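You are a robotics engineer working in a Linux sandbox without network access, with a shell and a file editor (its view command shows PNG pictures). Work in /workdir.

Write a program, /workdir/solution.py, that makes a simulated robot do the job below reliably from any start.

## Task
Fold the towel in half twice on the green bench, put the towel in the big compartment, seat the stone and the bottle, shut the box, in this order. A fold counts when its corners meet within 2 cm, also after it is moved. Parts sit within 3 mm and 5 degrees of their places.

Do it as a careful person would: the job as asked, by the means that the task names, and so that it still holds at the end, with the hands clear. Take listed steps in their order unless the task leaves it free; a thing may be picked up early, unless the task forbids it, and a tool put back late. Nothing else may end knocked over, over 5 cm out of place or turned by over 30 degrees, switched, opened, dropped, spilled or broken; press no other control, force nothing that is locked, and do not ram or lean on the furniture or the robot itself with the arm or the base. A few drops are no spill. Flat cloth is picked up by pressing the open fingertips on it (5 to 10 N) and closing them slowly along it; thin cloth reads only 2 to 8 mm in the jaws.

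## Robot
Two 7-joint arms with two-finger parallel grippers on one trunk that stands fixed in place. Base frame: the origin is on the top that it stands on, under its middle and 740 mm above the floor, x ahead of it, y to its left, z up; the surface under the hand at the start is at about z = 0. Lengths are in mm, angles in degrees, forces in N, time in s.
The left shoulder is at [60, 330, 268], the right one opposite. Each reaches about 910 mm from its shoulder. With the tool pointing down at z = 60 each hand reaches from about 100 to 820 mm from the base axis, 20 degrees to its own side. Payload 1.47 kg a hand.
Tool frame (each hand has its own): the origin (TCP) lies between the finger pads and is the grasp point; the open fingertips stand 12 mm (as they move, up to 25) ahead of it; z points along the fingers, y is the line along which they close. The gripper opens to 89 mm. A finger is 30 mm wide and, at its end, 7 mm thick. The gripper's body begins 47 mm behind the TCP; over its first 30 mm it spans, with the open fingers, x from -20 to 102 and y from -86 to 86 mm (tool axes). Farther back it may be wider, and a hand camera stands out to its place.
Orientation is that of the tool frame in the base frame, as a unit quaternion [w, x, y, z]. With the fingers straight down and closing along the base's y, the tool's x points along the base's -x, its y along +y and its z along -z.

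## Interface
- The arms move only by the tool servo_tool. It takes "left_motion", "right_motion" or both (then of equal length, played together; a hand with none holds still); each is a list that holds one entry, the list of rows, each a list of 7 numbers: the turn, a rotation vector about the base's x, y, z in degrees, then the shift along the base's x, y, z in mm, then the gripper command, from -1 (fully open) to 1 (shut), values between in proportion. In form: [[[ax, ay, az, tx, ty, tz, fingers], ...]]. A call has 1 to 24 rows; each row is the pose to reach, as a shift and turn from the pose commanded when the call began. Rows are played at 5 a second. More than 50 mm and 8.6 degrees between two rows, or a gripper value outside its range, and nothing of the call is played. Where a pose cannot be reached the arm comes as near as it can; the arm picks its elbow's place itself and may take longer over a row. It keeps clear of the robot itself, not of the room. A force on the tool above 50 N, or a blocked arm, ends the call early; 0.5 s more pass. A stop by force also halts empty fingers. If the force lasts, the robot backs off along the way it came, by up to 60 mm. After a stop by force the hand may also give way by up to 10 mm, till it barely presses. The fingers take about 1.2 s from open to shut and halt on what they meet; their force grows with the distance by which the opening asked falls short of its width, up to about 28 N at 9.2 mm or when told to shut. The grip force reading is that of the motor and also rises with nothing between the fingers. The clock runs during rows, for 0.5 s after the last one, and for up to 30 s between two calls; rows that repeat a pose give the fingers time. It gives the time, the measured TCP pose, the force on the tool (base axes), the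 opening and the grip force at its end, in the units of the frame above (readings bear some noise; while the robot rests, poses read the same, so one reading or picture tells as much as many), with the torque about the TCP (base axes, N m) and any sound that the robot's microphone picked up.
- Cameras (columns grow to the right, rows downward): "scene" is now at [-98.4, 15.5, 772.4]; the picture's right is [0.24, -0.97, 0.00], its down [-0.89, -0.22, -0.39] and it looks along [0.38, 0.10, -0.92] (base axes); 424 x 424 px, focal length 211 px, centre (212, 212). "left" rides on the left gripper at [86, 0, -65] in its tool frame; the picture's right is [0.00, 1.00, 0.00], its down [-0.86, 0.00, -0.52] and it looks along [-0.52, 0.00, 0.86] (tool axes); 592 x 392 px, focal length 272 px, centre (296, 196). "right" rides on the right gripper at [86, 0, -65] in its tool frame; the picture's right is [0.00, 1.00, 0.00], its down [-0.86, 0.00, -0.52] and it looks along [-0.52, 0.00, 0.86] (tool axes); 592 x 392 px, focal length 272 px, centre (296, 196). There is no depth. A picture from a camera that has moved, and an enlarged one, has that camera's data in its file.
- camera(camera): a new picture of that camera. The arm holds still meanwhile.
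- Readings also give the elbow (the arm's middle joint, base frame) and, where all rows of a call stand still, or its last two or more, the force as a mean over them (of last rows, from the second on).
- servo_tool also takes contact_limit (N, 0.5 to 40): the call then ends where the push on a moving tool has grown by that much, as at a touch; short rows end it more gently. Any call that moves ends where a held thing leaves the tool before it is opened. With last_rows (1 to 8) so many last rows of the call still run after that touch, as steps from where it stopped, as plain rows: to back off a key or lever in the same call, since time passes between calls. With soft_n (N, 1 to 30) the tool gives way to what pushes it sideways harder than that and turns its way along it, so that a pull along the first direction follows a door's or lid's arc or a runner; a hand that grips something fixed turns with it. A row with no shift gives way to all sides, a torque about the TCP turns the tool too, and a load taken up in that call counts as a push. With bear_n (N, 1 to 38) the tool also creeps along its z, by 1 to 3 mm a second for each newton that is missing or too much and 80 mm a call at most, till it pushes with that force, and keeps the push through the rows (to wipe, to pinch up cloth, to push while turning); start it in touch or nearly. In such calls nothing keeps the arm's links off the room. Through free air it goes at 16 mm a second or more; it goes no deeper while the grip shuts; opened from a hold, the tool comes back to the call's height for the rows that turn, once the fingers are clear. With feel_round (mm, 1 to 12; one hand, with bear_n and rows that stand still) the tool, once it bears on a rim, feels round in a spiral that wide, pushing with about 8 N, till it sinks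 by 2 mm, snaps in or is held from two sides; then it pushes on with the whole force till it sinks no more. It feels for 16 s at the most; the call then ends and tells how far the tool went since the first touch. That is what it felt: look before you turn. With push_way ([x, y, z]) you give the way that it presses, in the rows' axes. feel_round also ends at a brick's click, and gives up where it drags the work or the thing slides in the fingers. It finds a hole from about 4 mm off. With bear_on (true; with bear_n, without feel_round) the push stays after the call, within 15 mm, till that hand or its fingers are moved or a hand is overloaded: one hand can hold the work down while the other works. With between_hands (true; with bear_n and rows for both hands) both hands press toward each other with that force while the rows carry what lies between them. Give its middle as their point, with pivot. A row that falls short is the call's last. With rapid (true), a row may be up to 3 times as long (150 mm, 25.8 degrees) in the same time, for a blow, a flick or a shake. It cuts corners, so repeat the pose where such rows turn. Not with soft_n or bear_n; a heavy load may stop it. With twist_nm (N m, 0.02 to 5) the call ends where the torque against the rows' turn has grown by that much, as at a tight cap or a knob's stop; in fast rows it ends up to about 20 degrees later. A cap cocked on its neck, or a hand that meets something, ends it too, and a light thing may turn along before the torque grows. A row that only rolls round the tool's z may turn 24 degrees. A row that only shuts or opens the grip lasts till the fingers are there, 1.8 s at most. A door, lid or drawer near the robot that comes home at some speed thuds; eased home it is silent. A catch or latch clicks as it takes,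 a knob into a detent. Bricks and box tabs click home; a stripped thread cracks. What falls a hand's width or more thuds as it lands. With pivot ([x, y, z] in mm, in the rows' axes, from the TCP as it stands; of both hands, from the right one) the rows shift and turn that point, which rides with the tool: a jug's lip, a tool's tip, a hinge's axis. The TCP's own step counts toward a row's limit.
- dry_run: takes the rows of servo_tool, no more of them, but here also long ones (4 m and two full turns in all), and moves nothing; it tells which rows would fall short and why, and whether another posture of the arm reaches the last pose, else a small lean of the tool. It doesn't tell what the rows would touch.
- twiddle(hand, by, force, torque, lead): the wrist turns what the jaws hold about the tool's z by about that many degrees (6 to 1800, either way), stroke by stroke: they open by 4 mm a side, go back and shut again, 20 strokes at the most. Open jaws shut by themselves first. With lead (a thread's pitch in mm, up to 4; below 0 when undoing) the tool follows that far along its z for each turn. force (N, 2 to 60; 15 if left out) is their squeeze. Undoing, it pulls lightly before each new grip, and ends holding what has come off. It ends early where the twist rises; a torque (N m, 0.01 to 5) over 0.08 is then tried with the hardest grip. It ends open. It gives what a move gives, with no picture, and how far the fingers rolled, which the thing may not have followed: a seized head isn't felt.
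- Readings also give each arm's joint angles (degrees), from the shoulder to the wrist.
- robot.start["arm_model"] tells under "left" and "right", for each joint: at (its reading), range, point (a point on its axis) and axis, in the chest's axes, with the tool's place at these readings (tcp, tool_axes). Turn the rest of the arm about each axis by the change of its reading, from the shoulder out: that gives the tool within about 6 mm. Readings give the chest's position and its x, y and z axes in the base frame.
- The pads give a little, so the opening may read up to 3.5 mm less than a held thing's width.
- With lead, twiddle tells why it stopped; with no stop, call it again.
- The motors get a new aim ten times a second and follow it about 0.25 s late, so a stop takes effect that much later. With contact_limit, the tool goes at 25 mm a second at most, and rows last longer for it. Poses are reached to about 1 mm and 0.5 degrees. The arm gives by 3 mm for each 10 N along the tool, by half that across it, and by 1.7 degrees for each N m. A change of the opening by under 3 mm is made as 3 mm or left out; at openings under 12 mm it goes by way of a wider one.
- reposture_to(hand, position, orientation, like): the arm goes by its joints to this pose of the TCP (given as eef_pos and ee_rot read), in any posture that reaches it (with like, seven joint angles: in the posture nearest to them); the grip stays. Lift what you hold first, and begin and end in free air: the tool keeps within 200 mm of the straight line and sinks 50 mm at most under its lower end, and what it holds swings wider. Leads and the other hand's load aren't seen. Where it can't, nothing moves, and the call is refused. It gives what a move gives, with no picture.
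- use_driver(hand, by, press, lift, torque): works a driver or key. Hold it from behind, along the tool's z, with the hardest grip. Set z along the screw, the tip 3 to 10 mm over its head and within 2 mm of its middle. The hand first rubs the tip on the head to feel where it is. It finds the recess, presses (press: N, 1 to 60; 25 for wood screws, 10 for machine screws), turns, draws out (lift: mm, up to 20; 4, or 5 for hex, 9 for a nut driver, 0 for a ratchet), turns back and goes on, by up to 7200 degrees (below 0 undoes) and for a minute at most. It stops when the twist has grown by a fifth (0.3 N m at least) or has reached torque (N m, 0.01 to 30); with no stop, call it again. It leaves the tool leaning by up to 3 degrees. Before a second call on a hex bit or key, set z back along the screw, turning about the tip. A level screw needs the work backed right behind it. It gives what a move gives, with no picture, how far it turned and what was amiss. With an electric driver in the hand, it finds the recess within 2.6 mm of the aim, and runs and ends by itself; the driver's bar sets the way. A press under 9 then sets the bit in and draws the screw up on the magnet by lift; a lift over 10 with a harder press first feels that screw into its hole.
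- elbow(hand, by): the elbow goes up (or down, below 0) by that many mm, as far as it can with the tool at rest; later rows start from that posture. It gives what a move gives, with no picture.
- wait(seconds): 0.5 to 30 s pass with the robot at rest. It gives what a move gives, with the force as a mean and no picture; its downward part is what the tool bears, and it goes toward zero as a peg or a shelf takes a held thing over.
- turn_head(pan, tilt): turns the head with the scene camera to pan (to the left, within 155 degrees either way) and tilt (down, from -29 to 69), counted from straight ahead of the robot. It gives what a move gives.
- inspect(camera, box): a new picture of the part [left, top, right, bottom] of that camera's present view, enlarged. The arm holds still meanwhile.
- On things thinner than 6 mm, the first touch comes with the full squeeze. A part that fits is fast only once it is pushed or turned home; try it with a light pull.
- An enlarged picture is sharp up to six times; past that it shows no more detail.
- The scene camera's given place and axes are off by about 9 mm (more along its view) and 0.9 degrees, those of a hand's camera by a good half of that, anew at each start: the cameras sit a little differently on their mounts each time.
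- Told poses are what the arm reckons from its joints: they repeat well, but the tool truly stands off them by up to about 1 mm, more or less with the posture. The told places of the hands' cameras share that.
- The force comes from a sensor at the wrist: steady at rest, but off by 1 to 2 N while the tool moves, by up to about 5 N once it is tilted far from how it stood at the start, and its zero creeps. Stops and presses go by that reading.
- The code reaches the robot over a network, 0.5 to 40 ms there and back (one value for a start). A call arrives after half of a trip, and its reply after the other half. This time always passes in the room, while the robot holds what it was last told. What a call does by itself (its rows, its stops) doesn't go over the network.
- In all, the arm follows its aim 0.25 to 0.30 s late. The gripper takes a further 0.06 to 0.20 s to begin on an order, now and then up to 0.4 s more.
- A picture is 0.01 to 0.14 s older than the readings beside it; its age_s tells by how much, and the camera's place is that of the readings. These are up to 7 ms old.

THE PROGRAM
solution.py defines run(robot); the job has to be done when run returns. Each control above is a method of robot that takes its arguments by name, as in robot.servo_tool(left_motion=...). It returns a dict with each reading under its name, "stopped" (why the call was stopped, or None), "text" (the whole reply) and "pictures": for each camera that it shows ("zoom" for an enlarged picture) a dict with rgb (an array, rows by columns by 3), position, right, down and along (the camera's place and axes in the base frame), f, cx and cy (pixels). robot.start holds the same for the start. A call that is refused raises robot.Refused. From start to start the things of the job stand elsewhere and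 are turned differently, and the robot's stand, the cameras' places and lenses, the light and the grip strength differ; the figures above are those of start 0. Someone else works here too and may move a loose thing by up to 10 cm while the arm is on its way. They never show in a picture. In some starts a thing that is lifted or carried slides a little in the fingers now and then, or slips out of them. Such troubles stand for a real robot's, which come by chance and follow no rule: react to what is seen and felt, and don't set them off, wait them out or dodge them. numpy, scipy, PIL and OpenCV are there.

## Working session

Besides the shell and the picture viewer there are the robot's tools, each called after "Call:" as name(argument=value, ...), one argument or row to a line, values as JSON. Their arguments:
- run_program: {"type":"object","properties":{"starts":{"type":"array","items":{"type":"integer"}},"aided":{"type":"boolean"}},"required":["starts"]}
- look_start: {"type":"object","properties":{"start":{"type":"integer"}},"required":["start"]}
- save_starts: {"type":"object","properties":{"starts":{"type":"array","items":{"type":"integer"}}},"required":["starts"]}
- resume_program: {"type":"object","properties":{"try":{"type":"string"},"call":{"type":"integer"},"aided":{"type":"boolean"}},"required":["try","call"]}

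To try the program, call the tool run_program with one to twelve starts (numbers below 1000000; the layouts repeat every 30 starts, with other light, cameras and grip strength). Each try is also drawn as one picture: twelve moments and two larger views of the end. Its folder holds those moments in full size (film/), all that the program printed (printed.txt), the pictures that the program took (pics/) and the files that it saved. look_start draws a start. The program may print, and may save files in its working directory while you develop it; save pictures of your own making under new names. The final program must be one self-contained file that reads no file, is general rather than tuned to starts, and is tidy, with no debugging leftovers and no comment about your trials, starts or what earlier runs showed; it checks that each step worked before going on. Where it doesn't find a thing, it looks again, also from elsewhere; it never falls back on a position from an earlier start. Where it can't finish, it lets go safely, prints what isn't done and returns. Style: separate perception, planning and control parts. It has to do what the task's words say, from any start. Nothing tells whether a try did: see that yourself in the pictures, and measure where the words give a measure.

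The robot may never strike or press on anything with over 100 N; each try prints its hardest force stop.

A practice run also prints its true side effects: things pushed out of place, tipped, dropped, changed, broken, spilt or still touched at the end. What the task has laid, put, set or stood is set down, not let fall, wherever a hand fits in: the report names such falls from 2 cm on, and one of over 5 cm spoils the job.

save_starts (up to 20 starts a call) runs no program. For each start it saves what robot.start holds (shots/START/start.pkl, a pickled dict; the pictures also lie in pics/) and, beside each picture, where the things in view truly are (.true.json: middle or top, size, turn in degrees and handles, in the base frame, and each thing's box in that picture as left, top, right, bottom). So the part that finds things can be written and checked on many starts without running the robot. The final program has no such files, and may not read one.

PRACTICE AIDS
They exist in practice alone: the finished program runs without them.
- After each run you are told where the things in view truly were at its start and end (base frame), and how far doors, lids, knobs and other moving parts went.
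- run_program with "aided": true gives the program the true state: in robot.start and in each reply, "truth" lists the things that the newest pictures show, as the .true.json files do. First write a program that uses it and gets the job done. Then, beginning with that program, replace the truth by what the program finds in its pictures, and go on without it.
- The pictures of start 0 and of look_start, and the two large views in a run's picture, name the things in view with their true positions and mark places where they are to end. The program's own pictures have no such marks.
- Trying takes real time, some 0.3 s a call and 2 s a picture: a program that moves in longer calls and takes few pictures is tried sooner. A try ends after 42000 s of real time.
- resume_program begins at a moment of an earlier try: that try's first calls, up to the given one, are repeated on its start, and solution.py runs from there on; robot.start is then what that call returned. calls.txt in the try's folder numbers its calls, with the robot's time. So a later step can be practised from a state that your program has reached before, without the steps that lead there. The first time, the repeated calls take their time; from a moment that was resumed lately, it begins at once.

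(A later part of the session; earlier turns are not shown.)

```bash
cd /workdir && cat src/j_folder.py
```

```text
class Folder:
    """Handles the towel. `stroke` is the last one that laid it down, at the frame `station`; that is None once its folds are spoilt."""

    FOUR_LAYERS, TIP_REACHES = (3.65, 8.0), np.array([(14.5, 14.5), (18.5, 9.0), (9.0, 18.5)])
    ALL_LAYERS = {"flip": 1.7, "stow": 4.0}

    def __init__(self, place, packer):
        self.place, self.arms, self.eyes, self.packer = place, place.arms, place.eyes, packer
        self.planner = StrokePlanner(place.room, place.things["box"], place.edges)
        self.stance = self.state = self.stroke = self.station = self.middle = None
        self.failed_bites, self.shifts_made, self.spreads_made = [], 0, 0

    @property
    def hands(self):
        return [jaw.hand for jaw in self.stance]

    @property
    def joints(self):
        return {hand: self.arms.joints(hand) for hand in self.hands}

    @property
    def holding(self):
        return [self.arms.holds_cloth(hand) for hand in self.hands]

    @property
    def loose(self):
        return {name: thing.prism for name, thing in self.place.things.items() if name in SEATS}

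    def _check_grip(self):
        if not all(self.holding):
            raise Trouble("the towel is not in the fingers")

    def _see(self, hand):
        return Towel([self.eyes.look(hand)], self.place.bench)

    def _play(self, states, openings=None, **options):
        openings = [self.arms.opening[self.hands[0]]] * len(states) if openings is None else openings
        paths = {jaw.hand: [jaw.pose(state[index], max(opening, 3.0)) for state, opening in zip(states, openings)]
                 for index, jaw in enumerate(self.stance)}
        touched = self.arms.play(paths, dict.fromkeys(paths, openings), lenient=True, **options)
        self.state = states[-1].copy()
        return touched

    def _glide(self, states, step, settle=0, **options):
        return self._play([*glide([self.state, *states], step), *[states[-1]] * settle], **options)

    def _at_height(self, height):
        return np.c_[self.state[:, :3], np.full(len(self.state), height), self.state[:, 4]]

    def _tip_height(self):
        return self.arms.pose(self.hands[0]).outward([0, 0, tip_length(0.0)])[2]

    def _choose(self, holds):
        """The best course for one of the holds, with the loose things taken out of its way."""
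        place = self.place
        spots = self.failed_bites + [prism.centre for prism in self.loose.values() if place.towel.covers(prism)] * 3
        wary = [replace(hold, cost=hold.cost + 25 * sum(norm(bite[:2] - spot) < 35 for bite in hold.bites for spot in spots))
                for hold in holds]
        for course in self.planner.courses(wary, place.towel, self.loose, self.shifts_made):
            approaches = [plan_approach(part, place.room.without(*SEATS)) for part in (course, course.sequel)[:1 + course.ends_at_berth]]
            if all(approach is not None for approach in approaches):
                stuck = (name for name in reversed(SEATS) if not self.packer.clear(name, partial(course.leeway, place.towel)))
                return self._choose(holds) if any(map(self.planner.shun, stuck)) else (course, approaches)
        raise Trouble("the hands do not get at the towel")

    def _box_has_moved(self):
        """Looks at the box, and plans anew if it is not where it was. Returns whether that is so."""
        place = self.place
        place.look_round(place.things["box"])
        shifted = norm(place.things["box"].prism.corners() - self.planner.box.corners()).max() > 6
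        if shifted:
            self.planner = StrokePlanner(place.room, place.things["box"], place.edges)
        return shifted

    def _laid(self, stroke, station):
        self.stroke, self.station, self.middle, self.shifts_made = stroke, station, stroke.middle(station), 0
        self.spreads_made = self.spreads_made + 1 if stroke is SPREAD else 0

    def _feel(self, frame, floor):
        """Pats a spot with the shut fingertips. Returns how far over the height `floor` they come to rest."""
        over = PAT.state(frame[None], 0.0, floor + 24.0)
        height = max(self.state[0, 3], over[0, 3])
        self._glide([self._at_height(height), PAT.state(frame[None], 0.0, height), over], 20.0, settle=2)
        self._glide([self._at_height(floor + 4.0)], 6.0, contact_limit=4.0)
        self._play([self._at_height(self._tip_height())] * 7, bear_n=PAT.force)
        felt = self._tip_height() - floor
        note("FEEL", floor, felt); _S["feel"] = felt
        self._glide([over], 20.0)
        return felt

    def _find_stack(self, stroke, guess, floor):
        """Looks at the four tips from over the cloth. Returns the frame of the twice folded towel."""
        self._glide([PAT.state(placed(guess, 12.0, 75.0 * stroke.side * (self.stance[0].side != stroke.side))[None], 0.0, 95.0)], 30.0)
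        self._play([self.state], [0.0])
        towel = Towel([self.eyes.look(self.hands[0])], self.place.bench, floor + 3.0, "box" if floor else "bench")
        peek2("loosed", self); tw("loosed", guess)
        return placed(towel.square_corner(*stroke.tips(towel.aligned(guess))), 0.0, 0.0, -45 * stroke.side)

    def _tips_meet(self, stroke, stack, floor):
        """Feels whether all four layers reach to the corner of the twice folded towel."""
        spots = (placed(stack, ahead - 7.0, stroke.side * (aside - 15.0)) for ahead, aside in self.TIP_REACHES)
        tw("tips", stack)
        meet = any(self.FOUR_LAYERS[0] < self._feel(spot, floor) < self.FOUR_LAYERS[1] for spot in spots)
        self._glide([self._at_height(90.0)], 20.0)
        hfelt(stack)
        return meet

    def _aim_pinch(self, course):
        """Looks at the corner from just over it. Returns the frames for the pinch."""
        bite, way = course.carry[0][0, :3], course.stroke.side
        tip = placed(bite, -PINCH_ROOM, -way * PINCH_INSET, 45 * way)
        corner = self._see(self.hands[0]).corner_near(tip[:2], tip[2], 15.0, 0.1)
        if corner is None:
            raise Trouble("the towel is not where it was")
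        frame = next(hold.bites[0] for hold in pinching_holds(corner.frame, corner.spread) if hold.stroke == course.stroke)
        tw(f"pinch {corner.point - tip[:2]} {corner.spread:.0f} {wrap(frame[2] - bite[2]):.0f}", frame)
        return np.r_[frame[:2], bite[2] + wrap(frame[2] - bite[2])][None]

    def _take_stance(self, jaw, state):
        self.stance, self.state = (jaw,), state
        self.arms.move({jaw.hand: jaw.pose(state[0], max(self.arms.opening[jaw.hand], 3.0))}, step=20.0, settle=1)

    def _arrive(self, course, approach):
        """Brings the open jaw over the start of a course."""
        place, (jaw,) = self.place, course.stance
        place.rest(other(jaw.hand))
        place.rise(jaw.hand)
        self.arms.grip({jaw.hand: course.stroke.opening})
        place.go(jaw.hand, approach)
        self._take_stance(jaw, course.carry[0] + [0, 0, 0, 75.0, 0])

    def _take_hold(self, course):
        """Presses the fingertips on the cloth and, unless it is only to slide, rubs it up between them."""
        rub, (jaw,) = RUBS[course.stroke.kind], course.stance
        frames = self._aim_pinch(course) if course.stroke.kind == "pinch" else course.carry[0][:, :3]
        if not self.place.towel.is_seen_by(self.eyes.look(jaw.hand)):
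            raise Trouble("the towel is not where it was")
        self._glide([rub.state(frames, rub.first, 44.0)], 20.0, settle=3)
        self._glide([rub.state(frames, rub.first)], 6.0, contact_limit=6.0)
        if (self.arms.pose(jaw.hand).point - jaw.pose(self.state[0], rub.first).point)[2] > 14:
            raise Trouble("the fingers met something under the towel")
        if not self.place.towel.is_seen_by(self.eyes.look(jaw.hand)):
            raise Trouble("the towel is not where it was")
        if course.stroke is not SHIFT:
            self._play([rub.state(frames, opening) for opening in rub.openings], rub.openings, bear_n=rub.force)
            self._play([self.state] * 3)
            self._check_grip()
            if self.arms.width(jaw.hand) > 20:
                raise Trouble("the fingers hold more than cloth")

    def _slide(self, course):
        """Slides the towel over the bench."""
        start, pressing = course.carry[0][0, :3], {"bear_n": RUBS["shift"].force, "push_way": [0.0, 0.0, -1.0]}
        self._play([self._at_height(2.0)] * 3, **pressing)
        self._glide(course.lay, 12.0, settle=2, **pressing)
        hslide(self, 7.5)
        self._glide([self._at_height(80.0)], 20.0)
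        self.middle = moved(np.r_[self.place.towel.prism.centre, 0.0], start, course.station)[:2]
        self.station = None if self.station is None else moved(self.station, start, course.station)
        self.shifts_made += 1

    def _scoop(self, course):
        """Reaches under the hem that stands out over the bench's edge, raises it and shuts the jaw on it."""
        shut, openings = course.carry[0], np.r_[np.linspace(FULL_OPENING, 0.0, 9), 0.0, 0.0]
        peek2("pushed", self); tw("pushed", placed(shut[0], -SCOOP_DEPTH, -course.stroke.offsets[0]))
        self._glide([scooping_state(shut, FULL_OPENING, 40.0, -15.0)], 20.0, settle=3)
        if not self._glide([scooping_state(shut, FULL_OPENING, *key) for key in SCOOP_WAYS[course.stroke.kind]], 10.0, contact_limit=7.0):
            peek2("raised", self)
            self._play([scooping_state(shut, opening) for opening in openings], openings)
            self._play([self.state] * 2)
            peek2("bitten", self); tw(f"bitten {self.arms.width(self.hands[0])}", placed(shut[0], -SCOOP_DEPTH, -course.stroke.offsets[0]))
            if self.arms.width(self.hands[0]) > self.ALL_LAYERS[course.stroke.kind]:
                return
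            self._play([scooping_state(shut, opening) for opening in openings[::-1]], openings[::-1])
        self._glide([scooping_state(shut, FULL_OPENING, 40.0, down) for down in (20, -40)], 10.0)
        raise Trouble("the hem of the towel was not scooped up whole")

    def _release(self, stroke):
        """Opens the jaws, rising so that a tilted one does not dig in, draws them off the hem and lifts them."""
        (opening, back, away), parts = stroke.release, np.r_[np.linspace(0, 1, 4 if stroke is HALVE else 9)[1:], 1.0]
        step = np.c_[placed(self.state, -back) - self.state[:, :3], np.abs(np.sin(np.radians(self.state[:, 4:]))) * (opening / 2, 0.0)]
        self._play([self.state + part * step for part in parts], opening * parts)
        self._glide([np.c_[placed(self.state, back - away), self.state[:, 3:] + (2.0, 0.0)]], 6.0)
        self._glide([self._at_height(85.0)], 15.0)

    def _lift(self, course):
        self.station = None
        self._glide(course.carry[1:], 22.0 if course.stroke.scooped else 32.0, settle=2)
        self._check_grip()

    def _spread(self, course):
        """Draws the hanging towel out over the bench."""
        self._glide(course.lay, 20.0, settle=1)
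        self._check_grip()
        self._release(SPREAD)
        self._laid(SPREAD, course.station)

    def _aim_halving(self, station):
        """The station that suits the corners on the bench, or None unless the hands' cameras show both lying flat."""
        sights = [self._see(hand) for hand in self.hands]
        corners = [next(filter(None, (towel.corner_near(tips[:2], tips[2], 80.0, 0.4) for towel in towels)), None)
                   for tips, towels in zip(HALVE.tips(station), (sights, sights[::-1]))]
        note("resting", [c and (Rect(station[:2], station[2], (0, 0)).inward(c.point), round(c.spread), round(c.merit, 2)) for c in corners]); tw("resting", station)
        if None in corners or abs(norm(corners[0].point - corners[1].point) - TOWEL_SIDE) > 12:
            return None
        left, right = (corner.point for corner in corners)
        return np.r_[(left + right) / 2, station[2] + wrap(heading(left_of(right - left)) - station[2])]

    def _stretch(self):
        """Moves the hands apart till the hem between them is taut. Returns how far apart they are then."""
        apart, tensions = at_height(unit(self.state[:, :2] - self.state[::-1, :2]), 0.0), []
        for _ in range(16):
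            self._play([self.state + np.c_[1.25 * apart, np.zeros((2, 2))]] * 3)
            tensions.append(-np.mean([self.arms.force(hand) @ way for hand, way in zip(self.hands, apart)]))
            if tensions[-1] - min(tensions[-4:]) > 1.0:
                break
        note("SPAN", norm(self.state[0, :2] - self.state[1, :2]), np.round(tensions, 1))
        return norm(self.state[0, :2] - self.state[1, :2]) - 2.0

    def _spread_from_air(self, hand, top):
        """Draws out on the bench a towel that hangs from a hand near `top`."""
        course = self.planner.spreading(hand, top, self.loose)
        if course is None:
            raise Trouble("there is no room to lay the towel down")
        self.place.steer(hand, course.stance[0].pose(course.carry[0][0]))
        self.stance, self.state = course.stance, course.carry[0]
        self._lift(course)
        self._spread(course)

    def _unfurl(self, pinch):
        """Gets two corners of the pinched towel into the hands and halves it, or else lays it down again."""
        unfurler = Unfurler(self.place, pinch.meeting)
        try:
            depth = unfurler.unfurl()
        except Trouble:
            return self._spread_from_air(unfurler.give_up(), pinch.meeting.top)
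        return self._halve(pinch.sequel, pinch.meeting.runner, depth)

    def _halve(self, course, runner, depth):
        """Lays the lower half on the bench and the held corners on its corners."""
        stash(self, course, depth)
        self.stance, self.state = course.stance, course.carry[0]
        self.arms.move({jaw.hand: jaw.pose(state) for jaw, state in zip(self.stance, self.state)}, step=20.0, settle=2, lenient=True)
        inset = TOWEL_SIDE - HOLDER_GRIP[1] - self._stretch()
        grips = [(depth, inset) if hand == runner else HOLDER_GRIP for hand in self.hands]
        states = halving_states(course, course.station, grips)
        self._glide([spanned(state, norm(states[0][0, :2] - states[0][1, :2])) for state in course.carry[1:-1]] + states[:1], 28.0, settle=5)
        peek2("hang", self)
        for tries_left in (2, 1, 0):
            self._glide(states[1:SIGHTING + 1], 22.0, settle=1)
            self._check_grip()
            peek2("lay", self)
            station = self._aim_halving(course.station)
            if station is not None or not tries_left:
                break
            self._glide([states[2], states[1] + [0, 0, 0, 40, 0]], 28.0, settle=5)
        station = course.station if station is None else station
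        for key, step in ((5, 18.0), (6, 16.0), (7, 10.0)):
            self._glide([halving_states(course, station, grips)[key]], step, settle=1)
            self._check_grip()
            better = self._aim_halving(station) if key == 5 else None
            station = station if better is None else better
        peek2("down", self); tw("down", station)
        self._release(HALVE)
        peek2("off", self); tw("halved", station)
        self._laid(HALVE, station)

    def _flip(self, course):
        """Lays the held end on the other one and checks both folds."""
        stroke, (jaw,), stowing = course.stroke, course.stance, STOWS[-course.stroke.side]
        station = placed(np.r_[self._see(jaw.hand).square_corner(*stroke.tips(course.station))[:2], course.station[2]], -stroke.length)
        guess = placed(station, stroke.length, 0.0, 180.0)
        peek2("carried", self); tw(f"carried {station - course.station}", guess)
        self._glide([state + np.r_[station - course.station, 0, 0] for state in course.lay], 14.0, settle=1)
        self._check_grip()
        peek2("landed", self); tw("landed", guess)
        self._release(stroke)
        self._laid(stroke, station)
        self._take_stance(Jaw(jaw.hand, -jaw.side), PAT.state(placed(guess, 12.0)[None], 0.0, 95.0))
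        stack = self._find_stack(stowing, guess, 0.0)
        bare = max((placed(stack, ahead, aside * stowing.side) for ahead, aside in ((-16, 0), (-16, 30), (10, -26), (35, -26))),
                   key=lambda frame: min(self.planner.room.clearance(frame[:2]), 30.0))
        if not self._tips_meet(stowing, stack, self._feel(bare, 0.0)):
            self.station = None

    def _stow(self, course):
        """Lays the folded towel in the box and checks its corners."""
        stroke, station, (jaw,) = course.stroke, course.station, course.stance
        peek2("carried", self); tw("carried", self.state[0])
        self._glide(course.lay, 16.0, settle=1)
        peek2("landed", self); tw("landed", station)
        self._release(stroke)
        self._laid(stroke, station)
        if np.isfinite(self.planner.feeling(jaw, station[None], stroke.side)):
            self._take_stance(replace(jaw, lean=0.0), PAT.state(placed(station, 12.0)[None], 0.0, 95.0))
            stack, ledge = self._find_stack(stroke, station, BOX_FLOOR), placed(station, 12.0, -29.5 * stroke.side)
            top = self.planner.box.height if self.planner.box.distance(ledge) > -BOX_WALL else INSERT_TOP
            if norm(stack - station) > 45 or not self._tips_meet(stroke, stack, BOX_FLOOR + self._feel(ledge, top)):
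                self.station = None

    def let_go(self):
        """Opens the fingers close over whatever is under them and takes the hands up."""
        arms = self.arms
        if not self.stance:
            return
        hands, self.stance = [hand for hand in HANDS if hand in self.hands or arms.holds_cloth(hand)], None
        for hand in hands:
            if arms.holds_cloth(hand) and arms.aim[hand].point[2] > 60:
                with contextlib.suppress(Trouble):
                    arms.move({hand: arms.aim[hand].at(50.0)}, step=10.0, lenient=True, contact_limit=6.0)
        if min(arms.opening[hand] for hand in hands) < 30:
            arms.grip(dict.fromkeys(hands, 56.0), rows=4)
        middle = np.mean([arms.aim[hand].point for hand in hands], axis=0)
        with contextlib.suppress(Trouble):
            arms.move({hand: arms.aim[hand].shifted(max(100 - middle[2], 1.0) * UP) for hand in hands}, step=20.0, lenient=True)
            arms.move({hand: arms.aim[hand].shifted(25 * UP + 20 * unit(arms.aim[hand].point - middle)) for hand in hands}, lenient=True)

    @property
    def stowed(self):
        return self.station is not None and self.stroke.kind == "stow"

    def check_inside(self):
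        """Looks whether all of the towel lies in the compartment."""
        place = self.place
        compartment = compartment_of(place.measure("box"))
        towel = Towel([place.look_at(at_height(compartment.centre, 20.0))], place.bench, BOX_FLOOR + 5.0)
        note("INSIDE", compartment.distance(towel.outline).max(), towel.area)
        if compartment.distance(towel.outline).max() > 10:
            self.station = None

    def find_holds(self):
        """Looks at the towel. Returns the holds that take it further: to the next fold if the last one is good."""
        place, kind = self.place, self.stroke and self.stroke.kind
        near, self.middle = self.middle, None
        towel = place.find_towel(near)
        if towel.overlaps(place.things["box"].prism):
            self._box_has_moved()
            return plucking_holds(towel)
        with contextlib.suppress(Trouble):
            if self.station is not None and kind in ("halve", "flip"):
                return folded_holds(towel, self.stroke, self.station)
        return plucking_holds(towel) if kind == "flip" else unfolding_holds(towel, self.spreads_made)

    def make(self, holds):
        """Makes the stroke of the best of these holds, or slides the towel to where it can be made."""
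        course, approaches = self._choose(holds)
        note("COURSE", course.stroke.kind, course.stance, course.cost, course.carry[0][:, :3].round().tolist(), course.station)
        if course.ends_at_berth:
            if course.sequel.stroke.kind == "stow" and self._box_has_moved():
                raise Trouble("the box is not where it was")
            brink = course.sequel.brink
            course = course.fitted_to(edge_near(self.place.look_at(at_height(brink, 0.0), 300.0), brink))
            hedge(course.sequel, brink)
        self.failed_bites += list(course.carry[0][:, :2])
        try:
            self._arrive(course, approaches[0])
            self._take_hold(course)
            if course.stroke is SHIFT:
                self._slide(course)
                if course := course.sequel:
                    self._arrive(course, approaches[1])
                    self._scoop(course)
            if course:
                self._lift(course)
                {"pinch": self._unfurl, "flip": self._flip, "stow": self._stow, "spread": self._spread}[course.stroke.kind](course)
            self.failed_bites = []
        finally:
            self.let_go()
```

```bash
cd /workdir/dev && cat > /tmp/p.py <<'EOF'
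from ed import *
between('f_route.py','def find_route(','def resting_posture','''def exposure(points, bench):
    """How much of a load's way leads near the bench's edge or high over it."""
    risks = (190 + bench.distance(points)).clip(0) / 80 + (points[:, 2] - 130).clip(0) / 150
    return norm(np.diff(points, axis=0)) @ risks[1:] ** 2


def find_route(hand, start, goal, gap_of, room, laden=False):
    """Postures to pass on the way to `goal` so that `gap_of` stays wide, or None."""
    def legs_of(route):
        return [np.linspace(a, b, int(np.abs(b - a)[:6].max() / 3 + abs(b[6] - a[6]) / 12) + 3) for a, b in zip(route, route[1:])]

    def cost_of(route):
        risk = exposure(arm_chain(hand, np.concatenate(legs_of(route)))[2].point, room.bench) if laden else 0.0
        return (np.abs(np.diff(route, axis=0)).max(1) + 35).sum() + risk

    wanted = min(35.0, gap_of(start) - 3.0, gap_of(goal) - 3.0)
    routes = [[start, goal]]
    for parts in ([0.5], [0.0], [1.0], [0.0, 1.0], [0.25, 0.75], [0.0, 0.5, 1.0], [0.0, 0.33, 0.67, 1.0]):
        for radius, height in itertools.product((430, 340, 260, 210), (135,) * laden + (180, 300, 420)):
            between = [start + (goal - start) * part for part in parts]
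            routes.append([start, *(tucked_posture(hand, joints[0] + joints[2], radius, height, joints[6]) for joints in between), goal])
    best, best_gap = None, min(8.0, wanted)
    for route in sorted(routes, key=cost_of):
        legs = legs_of(route)
        gap = gap_of(np.concatenate(legs)).min()
        if gap > best_gap - 1e-6 and all(leg_is_plain(hand, leg) for leg in legs) and all(
                posture_margin(hand, posture, room) > 0 for posture in route[1:-1]):
            best, best_gap = route[1:], gap
            if gap >= wanted:
                break
    return best


''')
sub('h_control.py','route = find_route(hand, arms.joints(hand), joints, gap_of, room)','route = find_route(hand, arms.joints(hand), joints, gap_of, room, bool(load))')
sub('h_control.py','''            for posture in self._route(hand, joints, load):
                self.arms.reposture(hand, posture)
''','''            for posture in self._route(hand, joints, load):
                (self.arms.ease if load else self.arms.reposture)(hand, posture)
''')
between('h_control.py','    def lead(self','    def reposture(self','''    def lead(self, hand, route, weights=1.0, **options):
        """Leads the tool along the way that it takes as the arm goes through these postures; joints of more weight go slower."""
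        legs = [np.linspace(start, goal, int(norm((goal - start) * weights) / 7) + 2)[1:]
                for start, goal in zip([self.joints(hand), *route], route)]
        self.play({hand: [arm_chain(hand, joints)[2] for joints in np.concatenate([*legs, [route[-1]] * 2])]}, **options)

    def ease(self, hand, joints):
        """Takes a load gently to a posture."""
        try:
            self.lead(hand, [joints], [1.6, 1.6, 1.6, 1.6, 1.0, 1.0, 1.0])
        except Trouble:
            if self.reply["stopped"]:
                raise
        self.reposture(hand, joints)

''')
sub('g_parts.py','''    costs[free] = cost_of(points[free]) - 0.3 * clearance[free].clip(max=40 if big else 80)
''','''    costs[free] = cost_of(points[free]) - 0.3 * clearance[free].clip(max=40 if big else 80)
    costs += (EDGE_ROOM[thing.name] + room.bench.distance(spots)).clip(0)
''')
sub('g_parts.py','''FINGER_ROOM = 26.0
''','''EDGE_ROOM = {"stone": 100.0, "bottle": 150.0, "lid": 0.0}
FINGER_ROOM = 26.0
''')
sub('i_parts.py','''        self.hand = self.name = self.hold = self.width = self.first_fit = self.has_slid = None
''','''        self.hand = self.name = self.hold = self.width = self.first_fit = self.has_slid = None
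        self.seated = set()
''')
sub('i_parts.py','''            if thing is None or not dropped and (out_of_way(thing) or place.towel and place.towel.covers(thing.prism)):
                return True
''','''            if thing is None or name in self.seated:
                return True
            if not dropped and (out_of_way(thing) or place.towel and place.towel.covers(thing.prism)):
                return True
''')
sub('i_parts.py','''            raise Trouble(f"the {name} is not seen in its place")
''','''            raise Trouble(f"the {name} is not seen in its place")
        self.seated.add(name)
''')
EOF
python3 - < /tmp/p.py && cd .. && python3 dev/build.py && cat > dev/t39.py <<'EOF'
from off import *
import time
room,things=room_of('208_start216/s314.pkl')
print(room.bench, {k:(t.centre.round(),round(t.yaw)) for k,t in things.items()})
for name in ('bottle','stone','lid'):
    th=things[name]
    c=plan_seating(th,things['box'],room) or plan_relay(th,things['box'],room)
    a=upright_posture(c.hand,th.pose.then(c.grip).shifted(HOVER[name]*UP)); b=upright_posture(c.hand,c.goal.then(c.grip).shifted(HOVER[name]*UP))
    r=room.without(name); pts=th.pose.then(c.grip).inward(th.skin)
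    for laden in (False,True):
        t=time.time(); route=find_route(c.hand,a,b,lambda p:posture_gap(c.hand,p,r,resting_posture(other(c.hand)),c.width,pts),r,laden)
        P=arm_chain(c.hand,np.concatenate([np.linspace(p,q,5)[1:] for p,q in zip([a,*route],route)]))[2].point
        print(name,laden,len(route),round(time.time()-t,2),'inside',(-room.bench.distance(P)).round(),'z',P[:,2].round())
EOF
cd dev && python3 t39.py
```

```text
Rect(centre=array([ 193.6 , -204.95]), yaw=95.63040590286255, size=(1191.323486328125, 696.4432983398438), height=0.0, rim=0.0) {'box': (array([201.,  95.]), -162), 'lid': (array([ 346., -629.]), -83), 'stone': (array([  62., -646.]), -121), 'bottle': (array([ 138., -706.]), 179)}
bottle False 2 0.13 inside [120. 173. 140.  79.  67.  92. 153. 243.] z [141. 154. 167. 180. 169. 158. 147. 137.]
bottle True 3 0.24 inside [123. 152. 186. 225. 207. 166. 154. 172. 174. 187. 210. 243.] z [131. 133. 134. 135. 135. 135. 135. 135. 137. 138. 138. 137.]
stone False 2 0.13 inside [148. 173. 168.  80.  83. 133. 220. 332.] z [143. 156. 168. 180. 171. 161. 150. 139.]
stone True 2 0.26 inside [170. 211. 223. 167. 151. 175. 238. 332.] z [131. 132. 133. 135. 136. 136. 137. 139.]
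lid False 2 0.14 inside [160. 103.  71.  67.  90. 140. 216. 298.] z [159. 166. 173. 180. 187. 194. 201. 208.]
lid True 3 0.23 inside [207. 193. 182. 179. 157. 156. 178. 220. 228. 245. 273. 298.] z [149. 145. 140. 135. 135. 135. 135. 135. 154. 173. 191. 208.]
```

```bash
cd /workdir && sh dev/b.sh dev/cloth.py dev/e75.py && python3 dev/chk.py
```

```text
(no output)
```

Call:
run_program(
  starts=[240,241,242,246,251,252,253,254,258,259],
  aided=true,
)

```text
start 240: the program ran to its end; ended at 844 s after 520 calls; force stops 0; side effects: none; picture: runs/215_start240/film.png
truly, at the start (base frame, mm): towel middle [200.0, 112.0, 16.0], its own corners [[180.0, 106.0, 1.0], [164.0, 37.0, 12.0], [151.0, 84.0, 24.0], [236.0, 231.0, 1.0]], 26% lying open; green bench top [274.0, 112.0, 0.0], turned -90.0 degrees; big compartment top [255.0, -162.0, 6.0], turned -37.0 degrees; cleaning kit box middle [273.0, -138.0, 31.0], turned -37.0 degrees; oilstone middle [38.0, 120.0, 13.0], turned 157.0 degrees; kit box lid middle [284.0, 424.0, 20.0], turned -29.0 degrees
truly, at the end (base frame, mm): towel middle [246.0, -161.0, 10.0], its own corners [[344.0, -154.0, 12.0], [347.0, -154.0, 7.0], [347.0, -153.0, 8.0], [347.0, -154.0, 10.0]], 27% lying open; green bench top [274.0, 112.0, 0.0], turned -90.0 degrees; big compartment top [255.0, -162.0, 6.0], turned -37.0 degrees; cleaning kit box middle [273.0, -137.0, 31.0], turned -37.0 degrees; oilstone middle [356.0, -89.0, 21.0], turned -37.0 degrees; dropper bottle middle [288.0, -35.0, 31.0], turned -169.0 degrees; kit box lid middle [273.0, -138.0, 76.0], turned 143.0 degrees; red plug middle [93.0, -855.0, 7.0], turned 0.0 degrees
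halve|5|l46/-40|flip|7~4.00|shift|l46/0|stow|6~4.50|in6|stone|bottle|!stopped in row 5 (left han|!stopped in row 13 (left ha|lid|6|20|min

start 241: the program ran to its end; ended at 823 s after 496 calls; force stops 0; side effects: none; picture: runs/215_start241/film.png
truly, at the start (base frame, mm): towel middle [238.0, -217.0, 16.0], its own corners [[220.0, -220.0, 1.0], [170.0, -253.0, 15.0], [188.0, -258.0, 22.0], [314.0, -128.0, 1.0]], 28% lying open; green bench top [283.0, -219.0, 0.0], turned -91.0 degrees; cleaning kit box middle [173.0, -586.0, 31.0], turned -38.0 degrees; oilstone middle [55.0, -127.0, 13.0], turned 38.0 degrees; kit box lid middle [391.0, 21.0, 20.0], turned 170.0 degrees
truly, at the end (base frame, mm): towel middle [156.0, -612.0, 10.0], its own corners [[59.0, -606.0, 7.0], [55.0, -616.0, 13.0], [52.0, -617.0, 9.0], [50.0, -618.0, 7.0]], 27% lying open; green bench top [283.0, -219.0, 0.0], turned -91.0 degrees; big compartment top [150.0, -611.0, 6.0], turned -41.0 degrees; cleaning kit box middle [170.0, -588.0, 31.0], turned -41.0 degrees; oilstone middle [256.0, -545.0, 21.0], turned -41.0 degrees; kit box lid middle [171.0, -587.0, 76.0], turned -41.0 degrees
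halve|7|l46/-40|flip|6~4.30|shift|r46/-15|stow|14~3.80|in14|!stone is not in fingers|stone|bottle|lid|15|22|min

start 242: the program ran to its end; ended at 1961 s after 1224 calls; force stops 0; side effects: none; picture: runs/215_start242/film.png
truly, at the start (base frame, mm): towel middle [263.0, -210.0, 16.0], its own corners [[285.0, -199.0, 1.0], [306.0, -176.0, 23.0], [284.0, -136.0, 14.0], [218.0, -295.0, 1.0]], 28% lying open; green bench top [126.0, -187.0, 0.0], turned 89.0 degrees; big compartment top [328.0, 191.0, 6.0], turned 164.0 degrees; cleaning kit box middle [320.0, 162.0, 31.0], turned 164.0 degrees; oilstone middle [425.0, -170.0, 13.0], turned -143.0 degrees; dropper bottle middle [346.0, -352.0, 23.0], turned -98.0 degrees; kit box lid middle [41.0, -532.0, 20.0], turned 89.0 degrees
truly, at the end (base frame, mm): towel middle [338.0, -309.0, 4.0], its own corners [[415.0, -163.0, 5.0], [417.0, -162.0, 7.0], [409.0, -460.0, 11.0], [405.0, -457.0, 1.0]], 50% lying open; green bench top [126.0, -187.0, 0.0], turned 89.0 degrees; big compartment top [328.0, 191.0, 6.0], turned 164.0 degrees; cleaning kit box middle [320.0, 162.0, 31.0], turned 164.0 degrees; oilstone middle [9.0, -711.0, 13.0], turned -8.0 degrees; dropper bottle middle [-130.0, -673.0, 23.0], turned -6.0 degrees; kit box lid middle [41.0, -532.0, 20.0], turned 89.0 degrees
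spread*4|!hem of T stands across fin|halve|12|!bottle is not in fingers|r35/-20|flip|29~3.00|spread*2|shift|!corner of T was not caught|spread|shift|halve|14|r35/-20|flip|17~3.77|r46/0|stow|27~3.32|spread*4|!T is not in fingers*2|spread*2|halve|11|298|66|min

start 246: the program ran to its end; ended at 739 s after 481 calls; force stops 0; side effects: none; picture: runs/215_start246/film.png
truly, at the start (base frame, mm): towel middle [362.0, -228.0, 15.0], its own corners [[379.0, -208.0, 1.0], [401.0, -161.0, 12.0], [402.0, -211.0, 26.0], [313.0, -344.0, 1.0]], 28% lying open; green bench top [199.0, -209.0, 0.0], turned 96.0 degrees; big compartment top [193.0, 124.0, 6.0], turned -162.0 degrees; cleaning kit box middle [203.0, 95.0, 31.0], turned -162.0 degrees; oilstone middle [477.0, -340.0, 13.0], turned -31.0 degrees; dropper bottle middle [473.0, -469.0, 23.0], turned -20.0 degrees; kit box lid middle [307.0, -517.0, 20.0], turned 172.0 degrees
truly, at the end (base frame, mm): towel middle [193.0, 114.0, 11.0], its own corners [[237.0, 205.0, 10.0], [235.0, 205.0, 14.0], [229.0, 209.0, 7.0], [229.0, 210.0, 11.0]], 26% lying open; green bench top [199.0, -209.0, 0.0], turned 96.0 degrees; big compartment top [196.0, 125.0, 6.0], turned -163.0 degrees; cleaning kit box middle [205.0, 95.0, 31.0], turned -163.0 degrees; kit box lid middle [205.0, 96.0, 76.0], turned -163.0 degrees
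halve|13|shift|rL35/0|flip|8~4.00|shift|r35/0|stow|10~4.42|in10|stone|bottle|lid|10|19|min

start 251: the program ran to its end; ended at 795 s after 502 calls; force stops 0; side effects: none; picture: runs/215_start251/film.png
truly, at the start (base frame, mm): towel middle [198.0, -188.0, 17.0], its own corners [[172.0, -194.0, 1.0], [156.0, -264.0, 21.0], [151.0, -234.0, 22.0], [273.0, -93.0, 1.0]], 25% lying open; green bench top [269.0, -220.0, 0.0], turned -92.0 degrees; big compartment top [273.0, -584.0, 6.0], turned 26.0 degrees; cleaning kit box middle [259.0, -557.0, 31.0], turned 26.0 degrees; oilstone middle [17.0, -143.0, 13.0], turned -98.0 degrees; dropper bottle middle [27.0, 167.0, 23.0], turned 43.0 degrees; kit box lid middle [225.0, 62.0, 20.0], turned 89.0 degrees
truly, at the end (base frame, mm): towel middle [274.0, -591.0, 12.0], its own corners [[189.0, -536.0, 9.0], [186.0, -547.0, 16.0], [193.0, -532.0, 7.0], [190.0, -531.0, 8.0]], 26% lying open; green bench top [269.0, -220.0, 0.0], turned -92.0 degrees; big compartment top [274.0, -587.0, 6.0], turned 25.0 degrees; cleaning kit box middle [261.0, -559.0, 31.0], turned 25.0 degrees; kit box lid middle [261.0, -559.0, 76.0], turned 25.0 degrees
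!hem of T stands across fin|halve|9|shift|l46/-40|flip|11~4.31|shift|r46/-15|stow|19~4.80|in19|stone|bottle|lid|19|24|min

start 252: the program ran to its end; ended at 1679 s after 1041 calls; force stops 0; side effects: none; picture: runs/215_start252/film.png
truly, at the start (base frame, mm): towel middle [312.0, -173.0, 17.0], its own corners [[333.0, -167.0, 1.0], [371.0, -119.0, 12.0], [370.0, -162.0, 26.0], [246.0, -274.0, 1.0]], 27% lying open; green bench top [161.0, -174.0, 0.0], turned 87.0 degrees; big compartment top [312.0, 158.0, 6.0], turned -18.0 degrees; cleaning kit box middle [322.0, 188.0, 31.0], turned -18.0 degrees; oilstone middle [182.0, -347.0, 13.0], turned 22.0 degrees; dropper bottle middle [434.0, -297.0, 23.0], turned -116.0 degrees; kit box lid middle [151.0, -562.0, 20.0], turned -164.0 degrees
truly, at the end (base frame, mm): towel middle [320.0, 152.0, 15.0], its own corners [[349.0, 64.0, 8.0], [347.0, 63.0, 7.0], [349.0, 64.0, 12.0], [349.0, 65.0, 10.0]], 20% lying open; green bench top [161.0, -174.0, 0.0], turned 87.0 degrees; big compartment top [312.0, 158.0, 6.0], turned -18.0 degrees; cleaning kit box middle [322.0, 188.0, 31.0], turned -18.0 degrees; oilstone middle [385.0, 260.0, 21.0], turned -18.0 degrees; kit box lid middle [323.0, 187.0, 76.0], turned 162.0 degrees; blue plug middle [477.0, 771.0, 7.0], turned 177.0 degrees
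shift|!stopped in row 17 (right h|!bottle is not in fingers|!stopped in row 5 (right ha|!fingers met something besi|!hem of T stands across fin|halve|6|shift|!stopped in row 5 (right ha|!stopped in row 13 (right h|r35/-40|flip|7~4.46|r46/0|stow|5~4.38|in5|stone|!stopped in row 14 (right h|!bottle was not found|!stopped in row 9 (right ha|!bottle is not in fingers|!no hand gets at bottle|!bottle was not found*2|!stopped in row 14 (right h|!stopped in row 21 (right h|bottle|lid|5|32|min

start 253: the program ran to its end; ended at 878 s after 540 calls; force stops 0; side effects: none; picture: runs/215_start253/film.png
truly, at the start (base frame, mm): towel middle [204.0, -130.0, 17.0], its own corners [[186.0, -134.0, 1.0], [167.0, -165.0, 19.0], [150.0, -185.0, 16.0], [255.0, -27.0, 1.0]], 26% lying open; green bench top [280.0, -114.0, 0.0], turned -89.0 degrees; cleaning kit box middle [282.0, -375.0, 31.0], turned -25.0 degrees; oilstone middle [319.0, 101.0, 13.0], turned -16.0 degrees; dropper bottle middle [62.0, 117.0, 23.0], turned 156.0 degrees; kit box lid middle [274.0, 273.0, 20.0], turned -79.0 degrees
truly, at the end (base frame, mm): towel middle [266.0, -412.0, 10.0], its own corners [[359.0, -373.0, 12.0], [363.0, -388.0, 7.0], [365.0, -384.0, 9.0], [363.0, -378.0, 10.0]], 27% lying open; green bench top [280.0, -114.0, 0.0], turned -89.0 degrees; big compartment top [277.0, -411.0, 6.0], turned -24.0 degrees; cleaning kit box middle [290.0, -383.0, 31.0], turned -24.0 degrees; dropper bottle middle [280.0, -280.0, 31.0], turned 135.0 degrees; kit box lid middle [289.0, -383.0, 76.0], turned -24.0 degrees
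!stopped in row 5 (right ha|halve|10|l46/-40|flip|15~3.87|shift*4|r46/15|stow|in17|!stone is not in fingers|stone|bottle|lid|16|22|min

start 254: the program ran to its end; ended at 2822 s after 1739 calls; force stops 0; side effects: none; picture: runs/215_start254/film.png
truly, at the start (base frame, mm): towel middle [204.0, -149.0, 18.0], its own corners [[186.0, -159.0, 1.0], [185.0, -228.0, 18.0], [191.0, -217.0, 14.0], [250.0, -73.0, 1.0]], 24% lying open; green bench top [298.0, -143.0, 0.0], turned -89.0 degrees; big compartment top [345.0, -383.0, 6.0], turned 142.0 degrees; cleaning kit box middle [326.0, -407.0, 31.0], turned 142.0 degrees; oilstone middle [75.0, -78.0, 13.0], turned 0.0 degrees; dropper bottle middle [310.0, 62.0, 23.0], turned 34.0 degrees; kit box lid middle [362.0, 231.0, 20.0], turned 87.0 degrees
truly, at the end (base frame, mm): towel middle [339.0, -373.0, 15.0], its own corners [[321.0, -275.0, 9.0], [322.0, -276.0, 7.0], [324.0, -277.0, 14.0], [328.0, -277.0, 9.0]], 24% lying open; green bench top [298.0, -143.0, 0.0], turned -89.0 degrees; big compartment top [339.0, -370.0, 6.0], turned 146.0 degrees; cleaning kit box middle [322.0, -396.0, 31.0], turned 146.0 degrees; oilstone middle [241.0, -448.0, 21.0], turned 145.0 degrees; dropper bottle middle [423.0, -354.0, 29.0], turned -177.0 degrees; kit box lid middle [518.0, -578.0, 20.0], turned 171.0 degrees
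Not done: seat the bottle; shut the box (the bottle was not found).
!stopped in row 11 (right h|!stopped in row 8 (right ha|!fingers met something besi|spread|!corner of T was not caught|spread|!fingers met something besi*2|spread*4|halve|24|shift|!fingers met something besi|!stopped in row 1 (left han|!stopped in row 8 (left han|l46/-40|flip|27~2.41|spread|halve|12|shift|l46/-40|flip|11~4.11|shift|l46/15|stow|in7|stone|!no hand gets at bottle|!fingers met something besi*2|!no hand gets at bottle*2|!fingers met something besi*3|!bottle was not found|!stopped in row 6 (left han|!stopped in row 11 (left ha|!stopped in row 6 (right ha|!bottle was not found*2|!stopped in row 2 (right ha|!bottle was not found*7|7|61|min

start 258: the program ran to its end; ended at 958 s after 588 calls; force stops 0; side effects: none; picture: runs/215_start258/film.png
truly, at the start (base frame, mm): towel middle [288.0, -200.0, 16.0], its own corners [[313.0, -198.0, 1.0], [343.0, -189.0, 24.0], [335.0, -154.0, 21.0], [227.0, -262.0, 1.0]], 25% lying open; green bench top [186.0, -147.0, 0.0], turned 95.0 degrees; big compartment top [186.0, 105.0, 6.0], turned -83.0 degrees; cleaning kit box middle [217.0, 109.0, 31.0], turned -83.0 degrees; oilstone middle [432.0, -174.0, 13.0], turned -177.0 degrees; dropper bottle middle [425.0, -412.0, 23.0], turned -4.0 degrees; kit box lid middle [289.0, -551.0, 20.0], turned -171.0 degrees
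truly, at the end (base frame, mm): towel middle [268.0, 149.0, 13.0], its own corners [[342.0, 79.0, 7.0], [335.0, 81.0, 13.0], [344.0, 82.0, 10.0], [340.0, 79.0, 9.0]], 24% lying open; green bench top [186.0, -147.0, 0.0], turned 95.0 degrees; big compartment top [271.0, 141.0, 6.0], turned -83.0 degrees; cleaning kit box middle [301.0, 145.0, 31.0], turned -83.0 degrees; oilstone middle [394.0, 118.0, 21.0], turned 97.0 degrees; dropper bottle middle [384.0, 206.0, 31.0], turned -14.0 degrees; kit box lid middle [301.0, 145.0, 76.0], turned -83.0 degrees
spread*2|halve|3|r35/-20|flip|11~4.29|!box is not where it was|r35/0|stow|10~4.26|in10|stone|bottle|lid|10|24|min

start 259: the program ran to its end; ended at 1946 s after 1229 calls; force stops 0; side effects: none; picture: runs/215_start259/film.png
truly, at the start (base frame, mm): towel middle [291.0, -171.0, 14.0], its own corners [[273.0, -173.0, 1.0], [237.0, -217.0, 13.0], [243.0, -240.0, 10.0], [372.0, -79.0, 1.0]], 30% lying open; green bench top [314.0, -164.0, 0.0], turned -87.0 degrees; cleaning kit box middle [255.0, -574.0, 31.0], turned -89.0 degrees; oilstone middle [37.0, 219.0, 13.0], turned 171.0 degrees; dropper bottle middle [377.0, -21.0, 23.0], turned -50.0 degrees; kit box lid middle [258.0, 199.0, 20.0], turned 176.0 degrees
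truly, at the end (base frame, mm): towel middle [256.0, -21.0, 12.0], its own corners [[138.0, -109.0, 5.0], [291.0, 29.0, 9.0], [291.0, 58.0, 7.0], [202.0, -129.0, 1.0]], 44% lying open; green bench top [314.0, -164.0, 0.0], turned -87.0 degrees; big compartment top [222.0, -564.0, 6.0], turned -87.0 degrees; cleaning kit box middle [253.0, -562.0, 31.0], turned -87.0 degrees; oilstone middle [544.0, 348.0, 13.0], turned -71.0 degrees; dropper bottle middle [414.0, 272.0, 23.0], turned 129.0 degrees; kit box lid middle [543.0, -561.0, 20.0], turned 177.0 degrees
!lid is not in fingers|halve|11|shift|l46/-40|flip|20~2.90|spread|!corner of T was not caught|spread*5|halve|19|l46/-40|flip|33~2.90|spread|halve|12|shift|l46/-40|flip|10~3.70|shift*2|r46/-15|stow|19~3.30|spread*4|226|61|min
```

```bash
cd /workdir && python3 dev/t36.py 215_start254 0 1800; grep -E "TROUBLE|TOWEL inside" runs/215_start254/log.txt | cut -c1-75 | sed 's/TROUBLE //; s/the held thing.*/slip/' | tr '\n' ';'
```

```text
2 box 326 -407 31 142 0; 2 stone 75 -78 13 0 0; 2 bottle 310 62 23 34 0; 2 lid 362 231 20 87 0; 71 bottle 393 -150 23 3 0; 89 bottle 429 -372 29 179 0; 132 stone 484 -638 103 1 1 r75; 144 stone 484 -638 13 1 0; 200 lid 508 201 126 -3 0 r30; 209 lid 508 201 20 -3 0; 665 lid 439 100 21 -27 1; 687 lid 473 -200 130 -132 1 l30; 696 lid 473 -201 20 -132 0; 825 lid 152 -145 129 -146 0 l30; 834 lid 151 -145 20 -146 0; 1108 box 321 -396 31 146 0; 1108 bottle 423 -354 29 -177 0; 1127 stone 241 -446 107 146 3 r25; 1130 stone 241 -447 57 146 0 r25; 1138 stone 241 -448 21 146 0; 1196 lid 444 279 129 -116 0 l29; 1204 lid 446 278 20 -116 0; 1309 lid 427 159 20 -84 0; 1345 lid 520 -578 131 171 0 r30; 1353 lid 520 -579 20 171 0; 1430 lid 425 258 127 66 0 r29; 1438 lid 426 258 20 66 0; 1527 lid 520 -578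 126 -9 1 r29; 1535 lid 520 -578 20 -9 0; 1611 lid 425 259 120 -129 0 r29; 1620 lid 426 259 20 -129 0; 1703 lid 518 -578 129 171 0 r30; 1711 lid 518 -578 20 171 0; 
[66 100s] stopped in row 11 (right hand): slip;[84 126s] stopped in row 8 (right hand): slip;[100 148s] the fingers met something beside the bottle;[263 459s] the corner of the towel was not caught;[301 528s] the fingers met something beside the bottle;[312 544s] the fingers met something beside the bottle;[622 1051s] the fingers met something beside the bottle;[639 1076s] stopped in row 1 (left hand): slip;[660 1110s] stopped in row 8 (left hand): slip;[1110 1810s] TOWEL inside top 61 [[321,-275,9],[322,-276,7],[324,-277,14],[;[1142 1853s] no hand gets at the bottle;[1151 1868s] the fingers met something beside the bottle;[1173 1908s] the fingers met something beside the bottle;[1201 1953s] no hand gets at the bottle;[1206 1961s] no hand gets at the bottle;[1215 1976s] the fingers met something beside the bottle;[1226 1995s] the fingers met something beside the bottle;[1237 2013s] the fingers met something beside the bottle;[1276 2068s] the bottle was not found;[1289 2087s] stopped in row 6 (left hand): slip;[1304 2107s] stopped in row 11 (left hand): slip;[1320 2132s] stopped in row 6 (right hand): slip;[1380 2234s] the bottle was not found;[1409 2277s] the bottle was not found;[1432 2315s] stopped in row 2 (right hand): slip;[1469 2380s] the bottle was not found;[1501 2430s] the bottle was not found;[1562 2530s] the bottle was not found;[1591 2574s] the bottle was not found;[1650 2673s] the bottle was not found;[1680 2724s] the bottle was not found;[1738 2820s] the bottle was not found;
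```

```bash
cd /workdir && python3 dev/t36.py 215_start252 0 1800; grep -E "TROUBLE|TOWEL inside" runs/215_start252/log.txt | cut -c1-75 | sed 's/TROUBLE //; s/the held thing.*/slip/' | tr '\n' ';'
```

```text
2 box 322 188 31 -18 0; 2 stone 182 -347 13 22 0; 2 bottle 434 -297 23 -116 0; 2 lid 151 -562 20 -164 0; 100 bottle 79 -605 25 -54 90; 113 bottle 84 -594 25 -48 90; 122 bottle 91 -591 25 -24 90 r29; 128 bottle 86 -607 25 -18 90; 141 bottle -36 -578 100 26 90 r28; 149 bottle -40 -572 14 26 90; 159 stone 235 -365 13 21 0; 174 stone 380 -634 103 -69 0 r25; 185 stone 381 -635 13 -69 0; 326 stone 354 -637 13 -76 0; 343 stone 7 -597 13 120 90; 343 bottle -67 -584 14 -154 90; 493 stone 385 259 110 -18 90 r25; 496 stone 384 259 57 -18 90 r25; 505 stone 385 260 21 -18 90; 524 bottle 433 -785 14 -100 90; 582 lid 167 -605 20 -112 0; 594 lid 358 -378 130 8 0 r30; 602 lid 359 -378 20 8 0; 895 lid -34 -610 126 -96 0 r30; 903 lid -34 -612 20 -96 0; 927 bottle 263 -697 23 -63 0; 949 bottle 293 -205 14 -167 90; 964 bottle 307 -72 112 -109 0 r28; 972 bottle 307 -71 23 -109 0; 990 bottle 302 289 118 143 0 r28; 993 bottle 302 288 66 143 0 r28; 1002 bottle 303 288 31 143 0; 1028 lid 324 186 179 162 3 r30; 1031 lid 323 187 112 162 0 r30; 1040 lid 323 187 76 162 0; 
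[95 160s] stopped in row 17 (right hand): slip;[108 180s] the bottle is not in the fingers;[123 204s] stopped in row 5 (right hand): slip;[155 252s] the fingers met something beside the stone;[211 355s] the hem of the towel stands across the fingers;[321 495s] stopped in row 5 (right hand): slip;[338 520s] stopped in row 13 (right hand): slip;[465 714s] TOWEL inside top 41 [[349,64,8],[347,63,7],[349,64,12],[349,65,1;[519 807s] stopped in row 14 (right hand): slip;[562 870s] the bottle was not found;[577 893s] stopped in row 9 (right hand): slip;[736 1152s] the bottle is not in the fingers;[791 1252s] no hand gets at the bottle;[839 1339s] the bottle was not found;[877 1403s] the bottle was not found;[922 1471s] stopped in row 14 (right hand): slip;[943 1508s] stopped in row 21 (right hand): slip;
```

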